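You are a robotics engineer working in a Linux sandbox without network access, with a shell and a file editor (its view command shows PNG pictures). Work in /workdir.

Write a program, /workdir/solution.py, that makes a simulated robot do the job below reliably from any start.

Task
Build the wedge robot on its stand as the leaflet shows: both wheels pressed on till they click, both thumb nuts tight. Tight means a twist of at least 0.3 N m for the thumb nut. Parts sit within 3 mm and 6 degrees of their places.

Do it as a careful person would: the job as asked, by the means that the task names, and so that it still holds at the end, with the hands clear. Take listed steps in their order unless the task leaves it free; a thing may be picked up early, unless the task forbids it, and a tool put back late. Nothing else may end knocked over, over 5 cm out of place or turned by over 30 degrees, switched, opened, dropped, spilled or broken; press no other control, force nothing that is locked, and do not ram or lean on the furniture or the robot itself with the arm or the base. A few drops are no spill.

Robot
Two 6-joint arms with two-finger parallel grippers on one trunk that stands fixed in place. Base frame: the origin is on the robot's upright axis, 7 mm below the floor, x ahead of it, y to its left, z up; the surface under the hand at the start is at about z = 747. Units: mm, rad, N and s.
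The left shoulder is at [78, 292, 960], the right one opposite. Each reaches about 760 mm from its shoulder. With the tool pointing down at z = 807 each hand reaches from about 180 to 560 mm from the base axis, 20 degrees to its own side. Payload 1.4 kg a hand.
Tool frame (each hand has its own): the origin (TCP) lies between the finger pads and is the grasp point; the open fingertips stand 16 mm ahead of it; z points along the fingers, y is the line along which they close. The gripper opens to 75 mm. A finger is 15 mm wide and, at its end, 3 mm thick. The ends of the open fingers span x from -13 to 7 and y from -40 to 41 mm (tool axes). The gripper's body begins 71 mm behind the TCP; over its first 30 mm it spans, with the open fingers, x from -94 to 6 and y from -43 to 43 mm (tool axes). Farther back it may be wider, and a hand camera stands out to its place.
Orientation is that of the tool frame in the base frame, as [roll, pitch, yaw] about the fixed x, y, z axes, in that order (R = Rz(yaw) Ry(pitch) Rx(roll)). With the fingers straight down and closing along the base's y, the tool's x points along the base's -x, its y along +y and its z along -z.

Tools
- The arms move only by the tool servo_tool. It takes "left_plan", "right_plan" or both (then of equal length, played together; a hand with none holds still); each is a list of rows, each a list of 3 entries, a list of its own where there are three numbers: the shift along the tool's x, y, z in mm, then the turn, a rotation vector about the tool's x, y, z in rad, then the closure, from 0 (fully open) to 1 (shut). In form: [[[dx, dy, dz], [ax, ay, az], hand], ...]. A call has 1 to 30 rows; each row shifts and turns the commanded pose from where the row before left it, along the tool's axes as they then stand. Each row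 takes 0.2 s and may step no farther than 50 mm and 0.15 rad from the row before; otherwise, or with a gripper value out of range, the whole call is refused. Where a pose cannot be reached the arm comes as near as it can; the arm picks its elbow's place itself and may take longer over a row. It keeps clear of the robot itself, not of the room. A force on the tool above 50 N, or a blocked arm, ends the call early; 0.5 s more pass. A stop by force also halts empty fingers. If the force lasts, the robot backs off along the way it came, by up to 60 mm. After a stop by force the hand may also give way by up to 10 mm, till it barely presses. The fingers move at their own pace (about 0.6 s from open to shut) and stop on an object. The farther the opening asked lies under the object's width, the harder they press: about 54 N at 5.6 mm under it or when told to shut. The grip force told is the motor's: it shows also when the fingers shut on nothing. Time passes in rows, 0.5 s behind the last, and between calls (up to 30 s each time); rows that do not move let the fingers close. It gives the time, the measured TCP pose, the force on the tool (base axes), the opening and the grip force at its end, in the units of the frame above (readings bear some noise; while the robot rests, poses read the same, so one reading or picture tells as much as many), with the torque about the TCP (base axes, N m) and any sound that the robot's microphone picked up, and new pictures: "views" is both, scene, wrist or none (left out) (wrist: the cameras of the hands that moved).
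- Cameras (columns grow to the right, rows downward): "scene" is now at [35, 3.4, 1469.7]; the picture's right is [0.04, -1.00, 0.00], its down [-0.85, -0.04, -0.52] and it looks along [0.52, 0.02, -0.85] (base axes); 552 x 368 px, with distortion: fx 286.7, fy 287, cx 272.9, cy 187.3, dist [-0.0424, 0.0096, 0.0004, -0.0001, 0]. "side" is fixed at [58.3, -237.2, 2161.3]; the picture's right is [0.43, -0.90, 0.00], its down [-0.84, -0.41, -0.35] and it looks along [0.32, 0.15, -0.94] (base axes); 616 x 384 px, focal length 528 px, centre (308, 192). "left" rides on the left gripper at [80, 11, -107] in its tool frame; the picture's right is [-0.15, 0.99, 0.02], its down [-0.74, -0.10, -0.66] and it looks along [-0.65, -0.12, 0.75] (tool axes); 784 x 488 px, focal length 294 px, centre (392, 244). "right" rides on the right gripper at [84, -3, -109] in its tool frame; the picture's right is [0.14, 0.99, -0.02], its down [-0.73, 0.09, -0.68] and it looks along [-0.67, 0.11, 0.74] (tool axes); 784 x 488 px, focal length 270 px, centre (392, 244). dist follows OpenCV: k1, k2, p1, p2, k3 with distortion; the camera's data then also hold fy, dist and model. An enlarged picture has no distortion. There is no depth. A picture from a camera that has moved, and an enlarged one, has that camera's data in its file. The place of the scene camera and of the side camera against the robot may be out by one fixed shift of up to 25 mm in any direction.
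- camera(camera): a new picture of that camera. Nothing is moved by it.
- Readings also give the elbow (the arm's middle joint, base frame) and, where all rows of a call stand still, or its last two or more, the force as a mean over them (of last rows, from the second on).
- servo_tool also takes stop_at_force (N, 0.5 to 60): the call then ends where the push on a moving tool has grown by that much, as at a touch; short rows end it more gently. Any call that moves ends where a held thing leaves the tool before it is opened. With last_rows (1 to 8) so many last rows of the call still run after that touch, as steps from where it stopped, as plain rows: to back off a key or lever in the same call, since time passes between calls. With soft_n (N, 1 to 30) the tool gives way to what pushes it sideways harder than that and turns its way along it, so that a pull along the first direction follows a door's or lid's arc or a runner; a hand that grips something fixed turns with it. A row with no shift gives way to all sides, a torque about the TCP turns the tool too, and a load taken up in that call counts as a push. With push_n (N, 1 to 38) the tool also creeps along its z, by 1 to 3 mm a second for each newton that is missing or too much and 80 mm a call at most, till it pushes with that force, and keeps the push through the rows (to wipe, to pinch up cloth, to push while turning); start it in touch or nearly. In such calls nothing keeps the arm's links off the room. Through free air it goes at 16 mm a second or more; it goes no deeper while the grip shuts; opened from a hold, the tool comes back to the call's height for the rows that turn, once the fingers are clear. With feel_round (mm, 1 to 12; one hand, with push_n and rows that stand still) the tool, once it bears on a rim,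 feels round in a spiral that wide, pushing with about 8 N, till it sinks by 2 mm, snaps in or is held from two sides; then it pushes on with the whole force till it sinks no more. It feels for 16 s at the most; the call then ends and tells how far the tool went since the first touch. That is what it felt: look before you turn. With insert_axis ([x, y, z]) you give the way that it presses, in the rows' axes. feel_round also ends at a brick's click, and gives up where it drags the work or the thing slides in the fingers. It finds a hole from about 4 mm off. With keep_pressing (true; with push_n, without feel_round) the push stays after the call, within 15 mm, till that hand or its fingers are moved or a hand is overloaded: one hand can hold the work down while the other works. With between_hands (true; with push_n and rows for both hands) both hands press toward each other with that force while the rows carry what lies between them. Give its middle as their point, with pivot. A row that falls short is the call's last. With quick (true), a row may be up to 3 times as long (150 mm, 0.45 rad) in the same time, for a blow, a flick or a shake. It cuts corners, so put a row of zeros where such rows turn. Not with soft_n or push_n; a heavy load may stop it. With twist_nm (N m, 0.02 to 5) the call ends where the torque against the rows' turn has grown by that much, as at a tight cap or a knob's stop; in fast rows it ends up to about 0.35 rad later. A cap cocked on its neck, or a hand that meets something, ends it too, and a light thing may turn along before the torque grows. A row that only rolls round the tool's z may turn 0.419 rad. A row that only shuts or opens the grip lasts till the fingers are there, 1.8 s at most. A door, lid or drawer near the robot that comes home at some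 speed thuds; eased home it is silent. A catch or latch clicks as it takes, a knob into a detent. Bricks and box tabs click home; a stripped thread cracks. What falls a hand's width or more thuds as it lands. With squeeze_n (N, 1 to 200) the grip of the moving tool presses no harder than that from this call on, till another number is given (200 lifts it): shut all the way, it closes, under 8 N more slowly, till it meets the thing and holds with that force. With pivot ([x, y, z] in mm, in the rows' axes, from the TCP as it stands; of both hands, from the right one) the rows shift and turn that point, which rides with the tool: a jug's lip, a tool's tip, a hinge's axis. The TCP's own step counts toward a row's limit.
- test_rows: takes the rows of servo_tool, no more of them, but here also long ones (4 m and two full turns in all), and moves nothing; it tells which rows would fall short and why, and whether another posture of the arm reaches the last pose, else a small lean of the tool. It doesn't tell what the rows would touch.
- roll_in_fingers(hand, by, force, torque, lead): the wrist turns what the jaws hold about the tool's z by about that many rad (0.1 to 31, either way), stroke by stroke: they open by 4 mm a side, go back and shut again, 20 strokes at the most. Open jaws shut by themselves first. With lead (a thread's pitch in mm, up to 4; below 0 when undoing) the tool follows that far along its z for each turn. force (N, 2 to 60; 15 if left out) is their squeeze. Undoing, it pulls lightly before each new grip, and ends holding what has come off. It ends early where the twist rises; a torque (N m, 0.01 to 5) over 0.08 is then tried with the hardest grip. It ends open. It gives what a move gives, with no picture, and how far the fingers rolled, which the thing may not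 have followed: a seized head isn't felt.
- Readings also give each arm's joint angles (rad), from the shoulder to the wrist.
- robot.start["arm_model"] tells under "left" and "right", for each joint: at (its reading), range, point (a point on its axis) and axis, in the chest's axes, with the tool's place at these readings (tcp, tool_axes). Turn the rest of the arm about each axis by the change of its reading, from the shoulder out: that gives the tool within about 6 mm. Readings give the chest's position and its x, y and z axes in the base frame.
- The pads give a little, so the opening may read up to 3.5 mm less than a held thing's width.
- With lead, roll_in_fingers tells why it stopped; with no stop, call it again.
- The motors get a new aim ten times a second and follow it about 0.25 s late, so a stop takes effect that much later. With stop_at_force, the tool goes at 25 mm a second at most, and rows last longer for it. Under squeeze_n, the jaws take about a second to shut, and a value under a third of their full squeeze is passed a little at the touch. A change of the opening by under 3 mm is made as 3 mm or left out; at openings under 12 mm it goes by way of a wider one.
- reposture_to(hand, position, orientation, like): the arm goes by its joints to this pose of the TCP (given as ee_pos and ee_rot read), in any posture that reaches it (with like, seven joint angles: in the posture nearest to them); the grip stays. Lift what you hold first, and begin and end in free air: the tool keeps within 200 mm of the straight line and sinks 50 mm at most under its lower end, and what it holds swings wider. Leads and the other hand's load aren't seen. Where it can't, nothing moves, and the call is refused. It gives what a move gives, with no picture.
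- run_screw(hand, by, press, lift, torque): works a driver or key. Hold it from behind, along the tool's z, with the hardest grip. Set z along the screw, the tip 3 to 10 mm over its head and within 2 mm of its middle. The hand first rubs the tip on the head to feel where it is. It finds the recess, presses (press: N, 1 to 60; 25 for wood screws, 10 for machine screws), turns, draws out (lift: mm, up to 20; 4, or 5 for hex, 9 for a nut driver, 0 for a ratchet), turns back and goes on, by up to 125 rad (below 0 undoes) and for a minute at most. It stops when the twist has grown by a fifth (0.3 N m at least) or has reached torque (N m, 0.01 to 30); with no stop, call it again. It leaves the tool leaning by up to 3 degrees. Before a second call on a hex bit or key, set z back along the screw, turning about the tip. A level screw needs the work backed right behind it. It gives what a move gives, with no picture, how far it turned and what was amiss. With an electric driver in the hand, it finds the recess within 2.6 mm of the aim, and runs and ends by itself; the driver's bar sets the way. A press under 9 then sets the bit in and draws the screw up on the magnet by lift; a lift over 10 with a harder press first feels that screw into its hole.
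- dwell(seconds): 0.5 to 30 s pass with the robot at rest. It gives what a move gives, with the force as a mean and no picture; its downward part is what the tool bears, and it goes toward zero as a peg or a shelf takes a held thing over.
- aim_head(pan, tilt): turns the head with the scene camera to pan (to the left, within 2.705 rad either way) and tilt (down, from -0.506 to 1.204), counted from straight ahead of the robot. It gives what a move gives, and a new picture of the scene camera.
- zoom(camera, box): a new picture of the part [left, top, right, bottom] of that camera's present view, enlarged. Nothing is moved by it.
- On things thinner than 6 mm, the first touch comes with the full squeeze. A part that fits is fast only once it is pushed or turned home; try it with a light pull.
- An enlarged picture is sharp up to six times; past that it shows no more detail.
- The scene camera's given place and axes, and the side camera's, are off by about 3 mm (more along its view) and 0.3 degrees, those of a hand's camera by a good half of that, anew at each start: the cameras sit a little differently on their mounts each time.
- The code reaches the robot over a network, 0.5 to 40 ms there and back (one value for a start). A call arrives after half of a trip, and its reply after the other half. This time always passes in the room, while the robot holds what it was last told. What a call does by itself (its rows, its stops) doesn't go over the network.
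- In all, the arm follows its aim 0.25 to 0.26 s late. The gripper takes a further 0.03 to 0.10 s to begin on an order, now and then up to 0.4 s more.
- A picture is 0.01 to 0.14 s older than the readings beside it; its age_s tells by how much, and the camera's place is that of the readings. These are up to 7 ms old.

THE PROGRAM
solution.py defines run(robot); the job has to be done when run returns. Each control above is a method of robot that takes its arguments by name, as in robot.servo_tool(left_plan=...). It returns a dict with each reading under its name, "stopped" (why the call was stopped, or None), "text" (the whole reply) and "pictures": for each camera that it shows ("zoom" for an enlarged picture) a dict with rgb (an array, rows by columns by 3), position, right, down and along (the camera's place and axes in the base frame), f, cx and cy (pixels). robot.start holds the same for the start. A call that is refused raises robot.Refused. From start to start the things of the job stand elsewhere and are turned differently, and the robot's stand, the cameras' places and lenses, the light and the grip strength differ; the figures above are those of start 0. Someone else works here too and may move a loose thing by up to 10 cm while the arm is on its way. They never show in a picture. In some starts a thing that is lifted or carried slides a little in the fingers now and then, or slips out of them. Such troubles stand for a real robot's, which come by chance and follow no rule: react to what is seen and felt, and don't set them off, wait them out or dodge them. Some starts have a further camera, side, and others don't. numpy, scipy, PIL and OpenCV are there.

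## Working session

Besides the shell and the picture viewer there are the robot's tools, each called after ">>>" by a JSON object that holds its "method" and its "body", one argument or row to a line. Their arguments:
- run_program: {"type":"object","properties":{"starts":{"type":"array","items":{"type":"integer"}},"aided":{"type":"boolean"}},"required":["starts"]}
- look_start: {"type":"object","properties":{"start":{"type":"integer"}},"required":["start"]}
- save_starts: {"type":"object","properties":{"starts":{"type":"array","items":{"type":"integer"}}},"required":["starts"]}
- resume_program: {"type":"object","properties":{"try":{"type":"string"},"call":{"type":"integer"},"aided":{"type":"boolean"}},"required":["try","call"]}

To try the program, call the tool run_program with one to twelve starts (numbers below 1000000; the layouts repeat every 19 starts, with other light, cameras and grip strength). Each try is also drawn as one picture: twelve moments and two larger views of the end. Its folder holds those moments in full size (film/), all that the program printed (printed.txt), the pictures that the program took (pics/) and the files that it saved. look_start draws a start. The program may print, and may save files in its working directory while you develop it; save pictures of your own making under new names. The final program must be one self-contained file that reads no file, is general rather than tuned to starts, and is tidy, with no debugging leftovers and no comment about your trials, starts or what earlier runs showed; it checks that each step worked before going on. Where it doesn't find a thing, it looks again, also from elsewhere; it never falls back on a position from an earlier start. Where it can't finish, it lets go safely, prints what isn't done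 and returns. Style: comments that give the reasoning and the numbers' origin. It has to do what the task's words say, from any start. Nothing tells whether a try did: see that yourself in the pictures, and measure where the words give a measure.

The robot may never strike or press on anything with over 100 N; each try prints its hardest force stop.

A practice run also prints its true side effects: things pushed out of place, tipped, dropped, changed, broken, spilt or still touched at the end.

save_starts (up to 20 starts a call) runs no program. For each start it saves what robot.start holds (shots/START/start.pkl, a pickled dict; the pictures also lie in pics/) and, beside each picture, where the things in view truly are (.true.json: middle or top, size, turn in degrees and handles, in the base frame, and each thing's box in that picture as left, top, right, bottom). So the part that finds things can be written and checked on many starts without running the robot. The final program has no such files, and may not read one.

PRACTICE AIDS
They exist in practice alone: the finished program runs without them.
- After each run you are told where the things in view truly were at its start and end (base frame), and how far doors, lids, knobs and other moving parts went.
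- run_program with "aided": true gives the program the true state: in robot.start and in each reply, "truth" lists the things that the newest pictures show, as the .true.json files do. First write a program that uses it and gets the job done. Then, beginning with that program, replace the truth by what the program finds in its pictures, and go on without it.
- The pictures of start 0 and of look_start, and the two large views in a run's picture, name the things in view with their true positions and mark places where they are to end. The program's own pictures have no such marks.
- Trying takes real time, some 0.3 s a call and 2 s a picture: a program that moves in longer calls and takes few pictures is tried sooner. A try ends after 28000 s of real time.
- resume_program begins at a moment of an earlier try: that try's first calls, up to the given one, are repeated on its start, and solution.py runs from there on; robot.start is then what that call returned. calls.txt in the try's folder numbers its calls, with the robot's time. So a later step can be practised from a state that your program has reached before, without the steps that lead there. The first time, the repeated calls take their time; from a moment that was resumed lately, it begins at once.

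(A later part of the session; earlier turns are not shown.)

View /workdir/tmp/a.png

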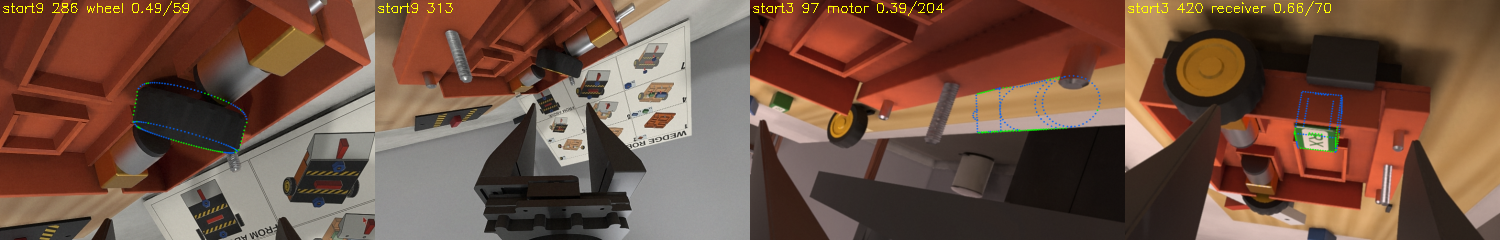

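```bash
cd /workdir && wc -l src/*.py && cat src/i_find.py
```

```text
   107 src/a_geom.py
   160 src/b_shape.py
   129 src/c_parts.py
   252 src/d_view.py
   289 src/e_arm.py
   146 src/f_cal.py
   119 src/g_kit.py
   158 src/h_bench.py
   231 src/i_find.py
   108 src/j_route.py
   162 src/k_hands.py
   159 src/l_build.py
   204 src/m_fast.py
   126 src/n_job.py
  2350 total


# --------------------------------------------------------- finding parts

# Chance lays up to half of a part's edges on those of other things.
SURE = .6


def shows_bore(view, wheel, side):
    """The bore's side is plain but for its middle; the other has a plain middle in a dish. None: in doubt."""
    scale = np.ptp(wheel.shape.corners[:, 0]) / 16
    relief = []
    for radii in np.linspace(0, 4, 6), np.linspace(10, 14, 6):
        spokes = [view.colours(apply(wheel.T @ turn(angle, 0, 0), scale * corners_of([8 * side], radii, [0])))
                  for angle in np.arange(24) * np.pi / 12]
        steps = [np.ptp(np.log(spoke[:, :2].mean(1) + 10)) for spoke in spokes if len(spoke) == len(radii)]
        if len(steps) < 16:
            return None
        relief.append(np.median(steps))
    # The middle has over 3 times the rim's relief on the one side, and under 0.7 times on the other.
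    return True if relief[0] > 2 * relief[1] else False if relief[0] < .9 * relief[1] else None


def shows_label(view, box, side):
    """The label is white and black; the case round it has a strong colour unless glare pales it. None: in doubt."""
    half = np.ptp(box.shape.corners, axis=0) / 2 * (1, 1, side)
    middle, tone = box.T @ shift(*box.shape.middle), GREEN if box.kind.name == 'receiver' else BLUE
    label, case = (unit(view.colours(apply(middle, half * corners_of(np.arange(-.75, .8, .1), ys, [1])))) @ tone
                   for ys in ((-.4, -.15, .15, .4), (-.78, .78)))
    if len(label) < 56 or len(case) < 21 or np.median(case) < .2:
        return None
    return np.percentile(label, 40) < .45 * np.median(case)


def face(part, view):
    """Wheels and boxes have the same outline both ways up; the bore and the label tell which way they lie."""
    if part.kind.name not in ('wheel', 'receiver', 'battery'):
        part.faced = True
        return
    # The label lies on the side that leaves the seat first, the bore on the other. Too flat a look shows neither.
    test, side, flattest = (shows_bore, -1, .27) if part.kind.name == 'wheel' else (shows_label, 1, .38)
    toward = unit(apply(inv(part.T), view.T[:3, 3]) - part.shape.middle) @ part.kind.out
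    marked = test(view, part, np.sign(toward)) if abs(toward) > flattest else None
    if marked is not None:
        part.faced = True
        if marked != (np.sign(toward) == side):
            part.T = part.T @ about(part.shape.middle, np.pi * np.roll(part.kind.out, -1))


class Plan:
    """A view redrawn from straight above, one pixel a millimetre, in the board's frame."""

    # The board with a hand's width round it, which is as far as anyone moves a part.
    CORNER, SIZE = np.array([-490, -265]), (980, 510)
    CELLS = np.dstack(np.meshgrid(*map(np.arange, SIZE)))

    def __init__(self, bench, view):
        self.bench, self.view = bench, view
        self.pixels = view.project(self.point(self.CELLS)).astype(np.float32)
        self.colour = cv2.GaussianBlur(cv2.remap(view.blurred(.8), self.pixels, None, cv2.INTER_LINEAR,
                                                 borderMode=cv2.BORDER_REFLECT), (0, 0), 1)
        view.cover(corners_of((60, 172), (-410, 410), (880, 893)))
        self.covered = view.covered
        self.cues = {}

    def point(self, cell):
        """The place of a cell, at half a part's height."""
        flat = np.asarray(cell) + self.CORNER
        return apply(self.bench.board, np.concatenate([flat, np.full(flat.shape[:-1] + (1,), 12)], -1))

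    def cue(self, name):
        if name not in self.cues:
            r, g, b = self.colour.transpose(2, 0, 1) / (self.colour.max(2) + 30)
            if name == 'dark':
                # Darker than a shadow, and no wider than a wheel.
                cue = cv2.morphologyEx(np.log(self.colour.max(2) + 30), cv2.MORPH_BLACKHAT, np.ones((61, 61))) - .5
            elif name == 'odd':
                # A shadow dims all colours alike; steel and brass differ in hue from the wood round them.
                around = cv2.medianBlur(self.colour.astype(np.uint8), 91)
                cue = np.ptp(np.log((self.colour + 30) / (around + 30.)), axis=2) - .12
            else:
                cue = {'blue': np.minimum(b - r, 2 * (b - g)), 'green': np.minimum(g - r, 2 * (g - b)),
                       'red': np.minimum(r - g, r - 2 * g + b)}[name] - .04
            self.cues[name] = np.maximum(cue, 0)
        return self.cues[name]

    def open_ground(self, things):
        """1 where the view shows something other than the robot and these things."""
        view = self.view
        view.covered = self.covered.copy()
        for shape, T in things:
            if apply(inv(view.T) @ T, shape.corners)[:, 2].min() > 10:
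                view.cover(apply(T, shape.corners), 4 * view.pixels_per_mm(T[:3, 3]))
        return 1 - cv2.remap(view.covered, self.pixels, None, cv2.INTER_NEAREST, borderValue=1)


class Finder:
    """Colour proposes where a part may lie; its edges in a closer picture decide."""

    def __init__(self, bench):
        self.bench = bench
        self.bare, self.lost = None, {}
        # Off the board come the leaflet's pictures, the table's edge and the floor.
        self.likely = np.interp((np.abs(Plan.CELLS + Plan.CORNER) - bench.scale * BOARD).max(2), (10, 50), (1, .2))

    def missing(self, kind):
        return sum(part.kind is kind for part in self.bench.parts) < len(kind.seats)

    def guesses(self, kind, view, point, things):
        """Sets of poses for a part seen at about this point, the likeliest set first."""
        bench = self.bench
        step = np.clip(400 / kind.shape.reach, 6, 15)

        def lying(rest, level):
            foot = np.r_[view.on_level(view.project(point), level + 12)[:2], level]
            return [kind.lying(foot, yaw, rest) for yaw in kind.yaws(rest, step)]

        def tipped(poses, axes):
            return [about(apply(T, kind.shape.middle), axis) @ T for T in poses for axis in axes]

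        level, brink = bench.ground_at(point)
        yield lying(kind.rests[0], level)
        if brink is not None:
            yield tipped(lying(kind.rests[0], bench.board_z - 4), [brink * angle for angle in (.25, .5, .75)])
        for rest in kind.rests[1:]:
            yield lying(rest, level)
        if kind in self.lost:
            # A part that fell may lie at any slant, on the first thing that the line of sight comes near.
            sight = np.array([view.on_level(view.project(point), level + z) for z in range(90, 11, -3)])
            near = np.min([shape.gap(apply(inv(T), sight)) for shape, T in things], axis=0) < 10
            level = sight[near.argmax() if near.any() else -1, 2] - 12
            axes = [rz(k * 2 * np.pi / count) @ EX * angle for angle, count in ((0, 1), (.28, 6), (.56, 10))
                    for k in range(count)]
            for rest in kind.rests:
                yield tipped(lying(rest, level), axes)

    def identify(self, kind, view, point, things):
        found = Fit(None)
        for guesses in self.guesses(kind, view, point, things):
            prior = belief((10, 10, 4), (.05, .05, .2), pose(guesses[0][:3, :3].T))
            other = seek(view, kind.shape, guesses, prior, min(kind.shape.reach, 32), things, level=True,
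                         grain=np.clip(kind.shape.reach / 30, .9, 2), tries=3 + len(guesses) // 50)
            if other.length > 2 * kind.shape.reach and other.merit > found.merit + .05:
                found = other
            if found.support > .8:
                break
        return found

    def add(self, part, view):
        """A picture gives the distance to 1.5 % at worst; the ground under the part gives it better."""
        bench = self.bench
        face(part, view)
        ray = part.middle - view.T[:3, 3]
        farther = -bench.over_ground(apply(part.T, part.shape.corners)) / ray[2]
        if abs(farther) < .015:
            part.T = shift(*(farther * ray)) @ part.T
        bench.parts.append(part)

    def scan(self, camera, plans, kinds, near=None):
        """Add the missing parts of these kinds that the plans show on open ground or, near a point, on anything."""
        bench = self.bench
        # The surest colours first, so that the parts they find are out of the way of the vaguer ones.
        for colour in ('red', 'blue', 'green', 'dark', 'odd'):
            likely = self.likely.copy()
            if near is not None:
                likely *= np.exp(-(norm((plans[0].point(Plan.CELLS) - near)[..., :2], axis=2) / 110) ** 2)
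            for _ in range(6):
                wanted = [kind for kind in kinds if kind.cue == colour and self.missing(kind)]
                if not wanted:
                    break
                things = bench.things()
                alike = [(part.shape, part.T) for part in bench.parts if part.kind in wanted]
                known = things + bench.fixtures[1:] if near is None else alike
                cue = np.max([plan.cue(colour) * plan.open_ground(known) for plan in plans], 0)
                cue = cv2.GaussianBlur(cue * likely, (0, 0), 8)
                u, v = np.unravel_index(cue.argmax(), cue.shape)[::-1]
                if cue.max() < .008:
                    break
                point = plans[0].point((u, v))
                view = camera.look(point, max(kind.shape.reach for kind in wanted) + 30)
                fits = {self.identify(kind, view, point, things): kind for kind in wanted}
                found = max(fits, key=lambda f: (f.support - SURE) * f.length)
                part = Part(fits[found], found.T)
                if found.support > SURE and all(norm(part.middle - other.middle) > 14 for other in bench.parts):
                    self.add(part, view)
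                else:
                    cv2.circle(likely, (int(u), int(v)), 28, 0, -1)

    def from_head(self, kinds):
        bench = self.bench
        bench.park()
        plans = [Plan(bench, bench.rig.look(apply(bench.board, (x, y, 10)), 140))
                 for x, y in product((-300, 0, 300), (-110, 90))]
        if self.bare is None:
            marked = np.min([np.where(plan.open_ground([]), plan.cue('odd') + plan.cue('dark'), 1)
                             for plan in plans], axis=0)
            self.bare = cv2.distanceTransform((marked < .12).astype(np.uint8), cv2.DIST_L2, 3)
        self.scan(bench.rig, plans, kinds)

    def bare_round(self, point):
        """How far from this point the first look showed nothing on the board, not even a wheel's chock."""
        u, v = (apply(inv(self.bench.board), point)[:2] - Plan.CORNER).astype(int)
        return self.bare[v, u]

    def from_hand(self, arm, kinds):
        self.scan(arm, [Plan(self.bench, arm.look())], kinds)

    def lose(self, arm, part):
        """A part is not where it was thought to be: forget it, and look round from this hand."""
        self.bench.mark(part, None)
        self.bench.parts.remove(part)
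        self.lost[part.kind] = part
        self.from_hand(arm, [part.kind])

    def search(self, kinds):
        """With the head first; then with the hands, which also see the strip that the robot's shelf hides."""
        bench = self.bench
        if any(map(self.missing, kinds)):
            self.from_head(kinds)
        for kind in 2 * kinds:
            if kind in self.lost and self.missing(kind):
                arm = bench.visit(self.lost[kind], 120)
                self.scan(arm, [Plan(bench, arm.look())], [kind], self.lost[kind].middle)
        for x, y, arm in product((250, 400), (330, 150, -30), bench.rig.arms[::-1]):
            if not any(map(self.missing, kinds)):
                break
            bench.park(arm)
            arm.closure = 0.
            bench.travel(arm, pose(rz(-arm.sign * 100 * DEG) @ TOOL_DOWN @ rotv([0, .2, 0]),
                                   (x, arm.sign * y, bench.board_z + (190 if x < 300 else 150))))
            self.from_hand(arm, kinds)
```

```bash
cd /workdir && cat src/k_hands.py
```

```text
# ----------------------------------------------------- fetching the parts

class Fetcher:
    """Brings a part into a hand, held so that it can go to its seat."""

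    def __init__(self, bench):
        self.bench = bench
        self.finder = Finder(bench)
        self.router = Router(bench, self.finder)

    def check(self, arm, part):
        """Look at a loose part from close by: does it lie as was thought? If it has gone, it is sought anew."""
        bench, kind = self.bench, part.kind
        view = arm.look(part.middle, part.shape.reach + 22)
        found = seek(view, part.shape, [part.T], belief(6, .05), 14, bench.things(part), grain=.9)
        if found.support < .75:
            other = self.finder.identify(kind, view, part.middle, bench.things(part))
            if other.merit > found.merit + .1:
                found, part.faced = other, False
        if found.merit < SURE - .05:
            self.finder.lose(arm, part)
            return False
        # A small difference lies in the cameras, and so holds for the neighbours as well.
        error = apply(found.T, part.shape.middle) - part.middle
        for other in bench.parts:
            if other is not part and other.seat is None and norm(error) < 12 and norm(other.middle - part.middle) < 130:
                other.T = shift(*error) @ other.T
        before, part.T = part.T, found.T
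        face(part, view)
        part.T = min((part.T @ t for t in kind.turns), key=lambda T: angle_of(inv(before) @ T))
        return part.faced and angle_of(inv(before) @ part.T) < .35

    def take(self, part, move):
        bench, arm = self.bench, move.arm
        chosen = inv(part.T) @ move.start
        alike = min(part.kind.turns, key=lambda t: angle_of(inv(t) @ chosen))

        def tool(height):
            T = part.T @ chosen @ move.grip.T
            return shift(*(height * unit(EZ - T[2, 1] * T[:3, 1]))) @ T

        bench.park(arm)
        arm.closure = 1 - move.opening / OPENING
        bench.travel(arm, tool(45 if arm.room(tool(45)) > 0 else 30))
        if not self.check(arm, part):
            return False
        self.router.failed.append((arm, tool(0)))
        if arm.room(tool(0)) < -.02 or bench.clearance(apply(tool(0), hand_points(round(move.opening))), part)[0] < -1:
            return False
        arm.glide(tool(28), tool(0), step=7)
        arm.nudge(tool(0))
        hold = inv(arm.tool) @ part.T
        span = np.ptp(apply(hold, part.shape.corners)[:, 1])
        arrived = norm((arm.tool - tool(0))[:3, 3]) < 8
        if arrived:
            arm.fingers(0)
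        # The pads give by about a millimetre.
        square = abs(arm.width + 1 - move.grip.width) < 4.5
        if not arrived or not (square or (not move.last and move.grip.width < arm.width < span + 3)):
            arm.ease()
            arm.fingers(move.opening)
            arm.glide(tool(28))
            return False
        self.router.failed.pop()
        # Closing has centred the part between the pads.
        arm.hold = shift(0, -(hold @ chosen @ move.grip.T)[1, 3], 0) @ hold @ (chosen if square else alike)
        arm.held, arm.source, part.looks = part, part.T @ chosen if move.last else move.goal, []
        arm.glide(tool(20))
        return True

    def in_hand(self, arm, view, others=()):
        """Measure how the held part sits in the fingers; it may have slid or swung between the pads."""
        shape, T = arm.held.shape, arm.tool @ arm.hold
        if arm.width < 5:
            raise Trouble(f'the {arm.held.kind.name} slipped out')
        prior = belief(2.5, .05)
        found = best_of([fit([view], shape, T, prior, 2.5, others), seek(view, shape, [T], prior, 7, others, grain=.8)])
        if found.support < SURE + .05:
            pads = apply(arm.tool, 10 * EZ)
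            guesses = [shift(*(drop * EZ)) @ about(pads, angle * arm.tool[:3, 1]) @ T
                       for angle in np.arange(-.6, .61, .075) for drop in (0, -5)]
            found = best_of([found, seek(view, shape, guesses, belief(4, .1), 12, others, grain=1.)])
        if found.support < SURE - .1:
            raise Trouble(f'the {arm.held.kind.name} is not seen in the hand')
        arm.hold = inv(arm.tool) @ found.T

    def clings(self, arm, part, spare):
        """Whether a part that was let go has come up with one of the fingers."""
        view = arm.look(part.middle, part.shape.reach + 15)
        carried = [arm.tool @ shift(0, side * spare / 2, 0) @ arm.hold for side in (1, -1)]
        stayed, *risen = (fit([view], part.shape, T, belief(3, .03), 4, self.bench.things(part))
                          for T in [part.T] + carried)
        return any(found.merit > max(SURE - .1, stayed.merit - .05) and
                   found.T[2, 3] - part.T[2, 3] > max(6, .6 * (T[2, 3] - part.T[2, 3]))
                   for found, T in zip(risen, carried))

    def let_go(self, arm, spare=10):
        """A part may cling to a pad; a push down on what carries it slides it off."""
        part, low = arm.held, arm.tool
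        part.T, arm.held = low @ arm.hold, None
        arm.ease()
        arm.fingers(arm.width + spare)
        for push in (8, 14, 20):
            arm.glide(shift(0, 0, 16) @ low)
            if not self.clings(arm, part, spare):
                break
            arm.glide(shift(0, 0, -push) @ low, step=3)
        arm.glide(shift(0, 0, 30) @ low)

    def set_down(self, arm, goal):
        part = arm.held
        self.bench.travel(arm, shift(0, 0, 18) @ goal @ inv(arm.hold))
        try:
            self.in_hand(arm, arm.look(apply(arm.tool @ arm.hold, part.shape.middle), part.shape.reach + 15))
        except Trouble as trouble:
            if arm.width < 5:
                raise
            print(f'{trouble}; it is set down as it was gripped')
        # 7 mm too low covers the error in height, and presses with some 3 N.
        arm.glide(*(shift(0, 0, z) @ goal @ inv(arm.hold) for z in (10, -7)), step=3)
        self.let_go(arm, 20)

    def put_aside(self, part):
        router = self.router
        starts = router.holds(part, part.T) or router.odd_holds(part)
        moves = [move for stop in router.stops(part, part.kind.rests[:1]) if (move := router.link(starts, stop))]
        move = min(moves, key=lambda move: move.cost, default=None)
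        if move and self.take(part, move):
            self.set_down(move.arm, move.goal)

    def clear_way(self, kind, T):
        """Loose parts that lie where this one goes, or would be shut in by it, are put aside first."""
        def gap(part):
            points = apply(inv(T) @ part.T, part.shape.corners)
            return min(kind.shape.gap(points + up * EZ - out * kind.out).min() for up in (0, 15) for out in (0, 25))

        for _ in range(3):
            near = [part for part in self.bench.parts if part.seat is None and part.kind is not kind and gap(part) < 14]
            if near:
                self.put_aside(near[0])

    def fetch(self, kind, seat):
        """The arm that now holds a part of this kind, and the part's goal on the chassis."""
        bench = self.bench
        for _ in range(9):
            self.finder.search([kind])
            loose = [part for part in bench.parts if part.kind is kind and part.seat is None]
            if not loose:
                raise Trouble(f'no {kind.name} is to be seen')
            part = min(loose, key=lambda part: norm(part.middle - (bench.place @ seat)[:3, 3]))
            if not part.faced:
                self.check(bench.visit(part), part)
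                continue
            move = self.router.next_move(part, self.router.holds(part, bench.place @ seat, [5]))
            if not self.take(part, move):
                continue
            if move.last:
                return move.arm, inv(bench.place) @ move.goal
            self.set_down(move.arm, move.goal)
        raise Trouble(f'the {kind.name} could not be picked up')
```

```bash
cd /workdir && cat src/j_route.py
```

```text
# -------------------------------------------------------- choosing grips

class Move:
    """One carry: the part's pose at both ends, among those that look alike, and how it is held."""

    def __init__(self, arm, grip, start, goal, last):
        self.arm, self.grip, self.last = arm, grip, last
        (_, self.start, self.opening), self.goal = start, goal[1]
        self.cost = start[0] + goal[0] + grip.cost


class Router:
    """Finds a grip that fits both where a part lies and at its seat, else a place to set it down and grip anew."""

    def __init__(self, bench, finder):
        self.bench, self.finder = bench, finder
        self.failed = []

    def dislike(self, arm, tool, room):
        """The cost of a tool's pose: near a joint's end, closing aslant, or much like one that has failed."""
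        failures = sum(other is arm and angle_of(inv(T) @ tool) < .35 and norm((T - tool)[:3, 3]) < 30
                       for other, T in self.failed)
        return .3 / room + 8 * tool[2, 1] ** 2 + 2.5 * failures

    def holds(self, part, T, spares=(22, 10), grips=None):
        """For each arm and grip that can hold the part at T: the cost, the part's pose and the fingers' opening."""
        bench, best = self.bench, {}
        # A part that seems to lie in the board shows only how far the heights are out.
        sunk = max(0, -bench.over_ground(apply(T, part.shape.corners)))
        for t, grip in product([np.eye(4)], grips) if grips else product(part.kind.turns, part.kind.grips):
            tool = T @ t @ grip.T
            if tool[2, 2] > -.6:
                continue
            rooms = {arm: room for arm in bench.rig.arms
                     if (room := min(arm.room(tool), arm.room(shift(0, 0, 25) @ tool))) > .03}
            for spare in spares if rooms else ():
                opening = min(OPENING, grip.width + spare)
                crowding = bench.crowding(shift(0, 0, sunk) @ tool, opening, part)
                if crowding is None:
                    continue
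                for arm, room in rooms.items():
                    cost = crowding + (spares[0] - spare) / 8 + self.dislike(arm, tool, room)
                    if cost < best.get((arm, grip), [np.inf])[0]:
                        best[arm, grip] = cost, T @ t, opening
                if crowding < 1.5:
                    break
        return best

    def odd_holds(self, part):
        """Where no grip fits a part as it lies, it is taken askew or higher up; the closing pads mostly right it."""
        up = max(np.vstack([part.T[:3, :3].T, -part.T[:3, :3].T]), key=lambda axis: axis[2])
        leans = [share * rot_log(between(up, EZ)) for share in (0, .5, 1)]
        leans += [leans[2] + angle * unit(np.cross(part.middle - arm.foot, EZ))
                  for angle in (.15, -.15, .3, -.3) for arm in self.bench.rig.arms]
        for lift, lean in product((0, 5), leans + [angle * EZ for angle in (.3, -.3)]):
            if holds := self.holds(part, shift(0, 0, lift) @ about(part.middle, lean) @ part.T, (22, 10, 5)):
                return holds
        return {}

    @staticmethod
    def link(starts, goals, last=False):
        moves = [Move(*key, start, goals[key], last) for key, start in starts.items() if key in goals]
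        return min(moves, key=lambda move: move.cost, default=None)

    def free_spot(self, part, arm, distance):
        """A bare place on the board with room round it, at about this distance from an arm."""
        bench, reach = self.bench, part.shape.reach
        spots = apply(bench.board, corners_of(range(-330, 331, 15), range(-110, 111, 15), [0]))
        crowd = np.min([norm((spots - apply(T, shape.middle))[:, :2], axis=1) - shape.reach
                        for shape, T in bench.things(part)], axis=0) - reach
        # Wheels and ramp will stand out from the chassis.
        crowd = np.minimum(crowd, norm((spots - apply(bench.place, (0, -25, 0)))[:, :2], axis=1) - 140 - reach)
        bare = np.array([self.finder.bare_round(spot) for spot in spots]) - .8 * reach
        merit = (np.minimum(crowd, 70) + 10 * np.minimum(crowd - 5, 0) + 10 * np.minimum(bare - 5, 0)
                 - .4 * np.abs(norm((spots - arm.foot)[:, :2], axis=1) - distance) + np.minimum(spots[:, 0] - 330, 0))
        return spots[merit.argmax()]

    def stops(self, part, rests, distances=(360,)):
        spots = [self.free_spot(part, *choice) for choice in product(self.bench.rig.arms, distances)]
        return [self.holds(part, part.kind.lying(spot, yaw, rest), [22])
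                for spot in spots for rest in rests for yaw in part.kind.yaws(rest, 30)]

    def next_move(self, part, goals):
        """The first carry of the cheapest way to one of these holds; each setting down counts 4."""
        starts = self.holds(part, part.T)
        direct = self.link(starts, goals, True)
        starts = starts or self.odd_holds(part)
        if not starts or not goals:
            part.faced = False
            raise Trouble(f'there is no room to grip the {part.kind.name}')
        ways = [(direct.cost, direct)] if direct else []
        if direct and direct.cost < min(cost + grip.cost for (_, grip), (cost, *_) in goals.items()) + 6:
            return direct
        usual = part.kind.rests[:1]
        for choices in ((usual,), (usual, (300, 440, 520)), (part.kind.rests, (330, 450))):
            stops = self.stops(part, *choices)
            firsts = [(stop, move) for stop in stops if (move := self.link(starts, stop))]
            lasts = [(stop, move) for stop in stops if (move := self.link(stop, goals))]
            for (here, first), (there, last) in product(firsts, lasts):
                if here is there:
                    ways.append((first.cost + 4 + last.cost, first))
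                elif middle := self.link(here, there):
                    ways.append((first.cost + 4 + middle.cost + 4 + last.cost, first))
            if ways:
                return min(ways, key=lambda way: way[0])[1]
        raise Trouble(f'no chain of grips brings the {part.kind.name} to its seat')
```

```bash
cd /workdir && cat src/h_bench.py src/n_job.py
```

```text
# ------------------------------------------------- the bench and the ways

# Half the board's length and width.
BOARD = np.array([390, 165])


def block(xs, ys, zs):
    s = Shape()
    s.solid(corners_of(xs, ys, zs), 0)
    return s.finish()


class Bench:
    """What is known to stand where, and the ways that keep clear of it."""

    def __init__(self, rig, scale, place):
        self.rig, self.scale, self.place = rig, scale, place
        self.kinds = kit(scale)
        self.chassis = self.assembly = chassis_shape(scale)
        self.parts = []
        # The board is 780 x 330 x 9 and carries the chassis 20 above it, 10 behind its middle.
        self.board = place @ shift(0, -10 * scale, -20 * scale)
        self.board_z = self.board[2, 3]
        self.table_z = self.board_z - 9 * scale
        self.fixtures = [(block(*scale * np.array([(-390, 390), (-165, 165), (-60, 0)])), self.board),
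                         (block(*scale * np.array([(-78, 78), (-46, -9), (-60, 8)])), place)]
        # The plate that carries the arms, with 8 mm to spare.
        self.shelf = block((-200, 168), (-408, 408), (0, 901))

    def things(self, *but):
        """Shapes and poses of the chassis and of all parts that are not in a hand."""
        but += tuple(arm.held for arm in self.rig.arms)
        return [(self.chassis, self.place)] + [(p.shape, p.T) for p in self.parts if p not in but]

    def loose(self, *but):
        return self.things(*but, *(part for part in self.parts if part.done))[1:]

    def mark(self, part, seat, done=False):
        """Note how far a part is mounted. Those that are done count to the chassis, and help to find it in pictures."""
        part.seat, part.done = seat, done
        whole = Shape(self.chassis.step)
        whole.include(self.chassis, np.eye(4))
        for other in self.parts:
            if other.done and other.kind.name != 'nut':
                other.T = self.place @ other.seat
            if other.done:
                # The ramp's nose droops till the plate lies on it, so its edges don't count.
                whole.include(other.shape, inv(self.place) @ other.T, other.kind.name != 'ramp')
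        self.assembly = whole.finish()

    def move_chassis(self, T):
        for part in self.parts:
            if part.seat is not None:
                part.T = T @ inv(self.place) @ part.T
        self.place = T

    def ground_at(self, point):
        """The height of what a part there lies on and, at the board's edge, the axis that it may tip about."""
        local = apply(inv(self.board), point)[:2]
        beyond = np.abs(local) - self.scale * BOARD
        outward = self.board[:3, beyond.argmax()] * np.sign(local[beyond.argmax()])
        brink = np.cross(EZ, outward) if abs(beyond.max()) < 25 else None
        return (self.board_z if beyond.max() < 0 else self.table_z), brink

    def clearance(self, points, *but):
        """The least distance of these points to the chassis and the parts, and to what lies under them."""
        least = 30.
        for shape, T in self.things(*but):
            near = points[norm(points - apply(T, shape.middle), axis=1) < shape.reach + least]
            if len(near):
                least = min(least, shape.gap(apply(inv(T), near)).min())
        return min(least, self.shelf.gap(points).min()), self.over_ground(points)

    def over_ground(self, points):
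        gaps = [shape.gap(apply(inv(T), points)).min() for shape, T in self.fixtures]
        return min(*gaps, points[:, 2].min() - self.table_z)

    def behind(self, points):
        """How far these points reach into the space behind the board, where the leaflet leans."""
        local = apply(inv(self.board), points)
        return max(0, (local[:, 1] - 165 * self.scale - .3 * local[:, 2]).max())

    def outline(self, arm):
        points = hand_points(round(arm.width))
        if arm.held:
            points = np.vstack([points, apply(arm.hold, arm.held.shape.corners)])
        return points

    def raised(self, arm, T):
        """The pose over T at which the hand and its load pass over everything on the bench."""
        points = self.outline(arm)
        # The plate's handle ends 49 mm over the chassis's foot; the arm may trail by 15.
        top = max([self.place[2, 3] + 49] + [apply(at, shape.corners)[:, 2].max() for shape, at in self.loose()])
        T = shift(0, 0, max(0, top + 16 - apply(T, points)[:, 2].min())) @ T
        for _ in range(40):
            outward = unit((T[:3, 3] - arm.foot) * (1, 1, 0))
            if min(self.shelf.gap(apply(T, points)).min(), arm.off_shelf(T)) < 6:
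                T = shift(0, 0, 5) @ T
            elif arm.angles(T)[2] < .3:
                T = shift(*(-3 * outward)) @ T
            else:
                break
        return T

    def travel(self, arm, goal, **options):
        """Up, across by the joints, and down to the goal."""
        here = arm.true_from(arm.aim)
        a, b = self.raised(arm, here), self.raised(arm, goal)
        qa, qb = arm.angles(a), arm.angles(b)
        count = int(max(np.abs(qb - qa).max() / .12, norm(b[:3, 3] - a[:3, 3]) / 35)) + 1
        across = []
        for share in np.arange(1, count + 1) / count:
            T = arm.tool_at(qa + share * (qb - qa))
            T[2, 3] = a[2, 3] + share * (b[2, 3] - a[2, 3])
            across.append(self.raised(arm, T))
        return arm.follow(straight(here, a, 20) + [a] + across + [b] + straight(b, goal, 15) + [goal], **options)

    @staticmethod
    def parked(arm):
        return norm(arm.tool[:3, 3] - park_pose(arm)[:3, 3]) < 50

    def park(self, *but):
        for arm in self.rig.arms:
            if arm not in but and not self.parked(arm):
                self.travel(arm, park_pose(arm))

    def crowding(self, T, opening, *but):
        """How tight it is round the hand at this pose; None where it doesn't fit."""
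        points = apply(T, hand_points(round(opening)))
        things, ground = self.clearance(points, *but)
        if things < .5 or ground < 1.5:
            return None
        return 6 / (things + 1) + self.behind(points) / 10

    def visit(self, part, least=45):
        """Bring a free hand to where its camera has a close view of a part, each time from a new side."""
        options = []
        # Places that the camera sees well, in the tool's frame: ahead of the fingers, then farther and aside.
        spots = [(-25, 0, 45), (-25, 0, 75), (0, 0, 120), (0, 70, 120), (0, -70, 120), (0, 100, 170), (0, -100, 170)]
        for arm, yaw, lean, spot in product(self.rig.arms, range(0, 360, 20), (-15, 0, 15, 30), spots):
            R = rz(yaw * DEG) @ TOOL_DOWN @ rotv([0, -lean * DEG, 0])
            T = pose(R, part.middle - R @ spot)
            points = apply(T, hand_points(OPENING))
            if spot[2] >= least and not arm.held and arm.room(T) > .06 and min(self.clearance(points)) > 12:
                look = unit((T @ arm.mount)[:3, 3] - part.middle)
                merit = min([.4] + [norm(look - earlier) for earlier in part.looks]) - norm(spot) / 250
                # A face that has yet to be told is best seen squarely, all else from above.
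                merit += look[2] / 3 if part.faced else abs(look @ part.T[:3, :3] @ part.kind.out)
                options.append((merit - .02 / arm.room(T) - self.behind(points) / 100, arm, T, look))
        if not options:
            raise Trouble(f'no hand gets a view of the {part.kind.name}')
        _, arm, T, look = max(options, key=lambda option: option[0])
        part.looks.append(look)
        self.park(arm)
        arm.closure = 0.
        self.travel(arm, T)
        return arm


# ---------------------------------------------------------------- the job

# A picture that shows nothing of what was expected can also make a fit break down.
FAULTS = Trouble, ValueError, IndexError, RuntimeError, cv2.error


class Builder:
    def __init__(self, bench):
        self.bench = bench
        self.fetcher = Fetcher(bench)
        self.placer = Placer(bench, self.fetcher)
        self.fastener = Fastener(bench, self.fetcher.router, self.placer)
        self.troubled = False

    def open_seats(self):
        return [(kind, seat) for kind in self.bench.kinds for seat in kind.seats
                if not any(part.seat is seat and part.done for part in self.bench.parts)]

    def place(self, kind, seat):
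        """A part of this kind in this seat, perhaps from an earlier attempt, and its pose against the seat.

        A part that has started in its seat is never pulled out again, as that would lift the chassis.
        """
        bench, placer = self.bench, self.placer
        self.fetcher.finder.search([kind])
        for part in bench.parts:
            if part.kind is kind and norm(part.middle - apply(bench.place @ seat, kind.shape.middle)) < 18:
                if kind.started(seen := placer.inspect(bench.visit(part), part, seat)):
                    return part, seen
                bench.mark(part, None)
        self.fetcher.clear_way(kind, bench.place @ seat)
        arm, goal = self.fetcher.fetch(kind, seat)
        part = arm.held
        placer.push_in(arm, goal, placer.start(arm, goal))
        if not kind.started(seen := placer.inspect(arm, part, seat)):
            raise Trouble(f'the {kind.name} does not sit in its place')
        return part, seen

    def mount(self, kind, seat):
        if kind.name == 'wheel' and self.troubled:
            # Trouble with a wheel may have tipped its motor up, which hardly shows from above.
            motor = self.bench.kinds[0]
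            self.mount(motor, motor.seats[int(seat[0, 3] > 0)])
        clicks = self.bench.rig.clicks
        part, seen = self.place(kind, seat)
        self.bench.mark(part, seat)
        arm = self.fastener.finish(part, seen, clicks, self.troubled)
        if arm and not kind.home(self.placer.inspect(arm, part, seat)):
            raise Trouble(f'the {kind.name} stays short of its place')
        self.bench.mark(part, seat, done=True)

    def free_hand(self, arm):
        """After trouble: put back what the hand holds, look for what it has lost, and bring it clear."""
        bench, part = self.bench, arm.held
        if part:
            arm.fingers(0)
        if part and part.seat is not None:
            self.fetcher.let_go(arm)
        elif part and arm.width > 5:
            out = (arm.tool @ arm.hold)[:3, :3] @ part.kind.out if part.kind.name == 'wheel' else EZ
            arm.ease()
            arm.glide(shift(*(20 * out)) @ arm.tool)
            self.fetcher.set_down(arm, arm.source)
        elif part:
            part.T, arm.held = arm.tool @ arm.hold, None
            part.T[2, 3] = bench.place[2, 3]
            bench.travel(arm, bench.raised(arm, shift(0, 0, 20) @ arm.tool))
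            arm.fingers(OPENING)
            self.fetcher.finder.lose(arm, part)
        elif not bench.parked(arm):
            arm.withdraw(arm.width + 10)

    def free_hands(self):
        for arm in self.bench.rig.arms:
            for _ in range(3):
                try:
                    self.free_hand(arm)
                    break
                except FAULTS as fault:
                    print(fault)

    def insist(self, step, *arguments):
        """Try a step afresh after each trouble; tells whether it worked in the end."""
        for attempt in range(9):
            self.troubled = attempt > 0
            try:
                step(*arguments)
                return True
            except FAULTS as fault:
                print(fault)
                self.free_hands()
        return False

    def build(self):
        """The leaflet's steps, each only once those before it are done."""
        self.insist(self.fetcher.finder.search, self.bench.kinds)
        if all(self.insist(self.mount, *job) for job in self.open_seats()):
            self.insist(self.fastener.centre, *(part for part in self.bench.parts if part.kind.name == 'plate'))
        self.insist(self.bench.park)


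def survey(rig, pan):
    for arm in rig.arms:
        arm.swing_to(park_pose(arm))
    rig.aim_head(pan, 1.05)
    calibration = Calibration(rig, find_chassis(rig))
    calibration.run()
    return Bench(rig, calibration.scale, calibration.place)


def run(robot):
    rig = Rig(robot)
    for pan in (0, .2, -.2):
        try:
            builder = Builder(survey(rig, pan))
            break
        except FAULTS as fault:
            print(fault)
    else:
        print('Not done: nothing is built.')
        return
    builder.build()
    left = [kind.name for kind, _ in builder.open_seats()]
    print(f"Not done: {', '.join(left)}." if left else 'The wedge robot is built.')
```

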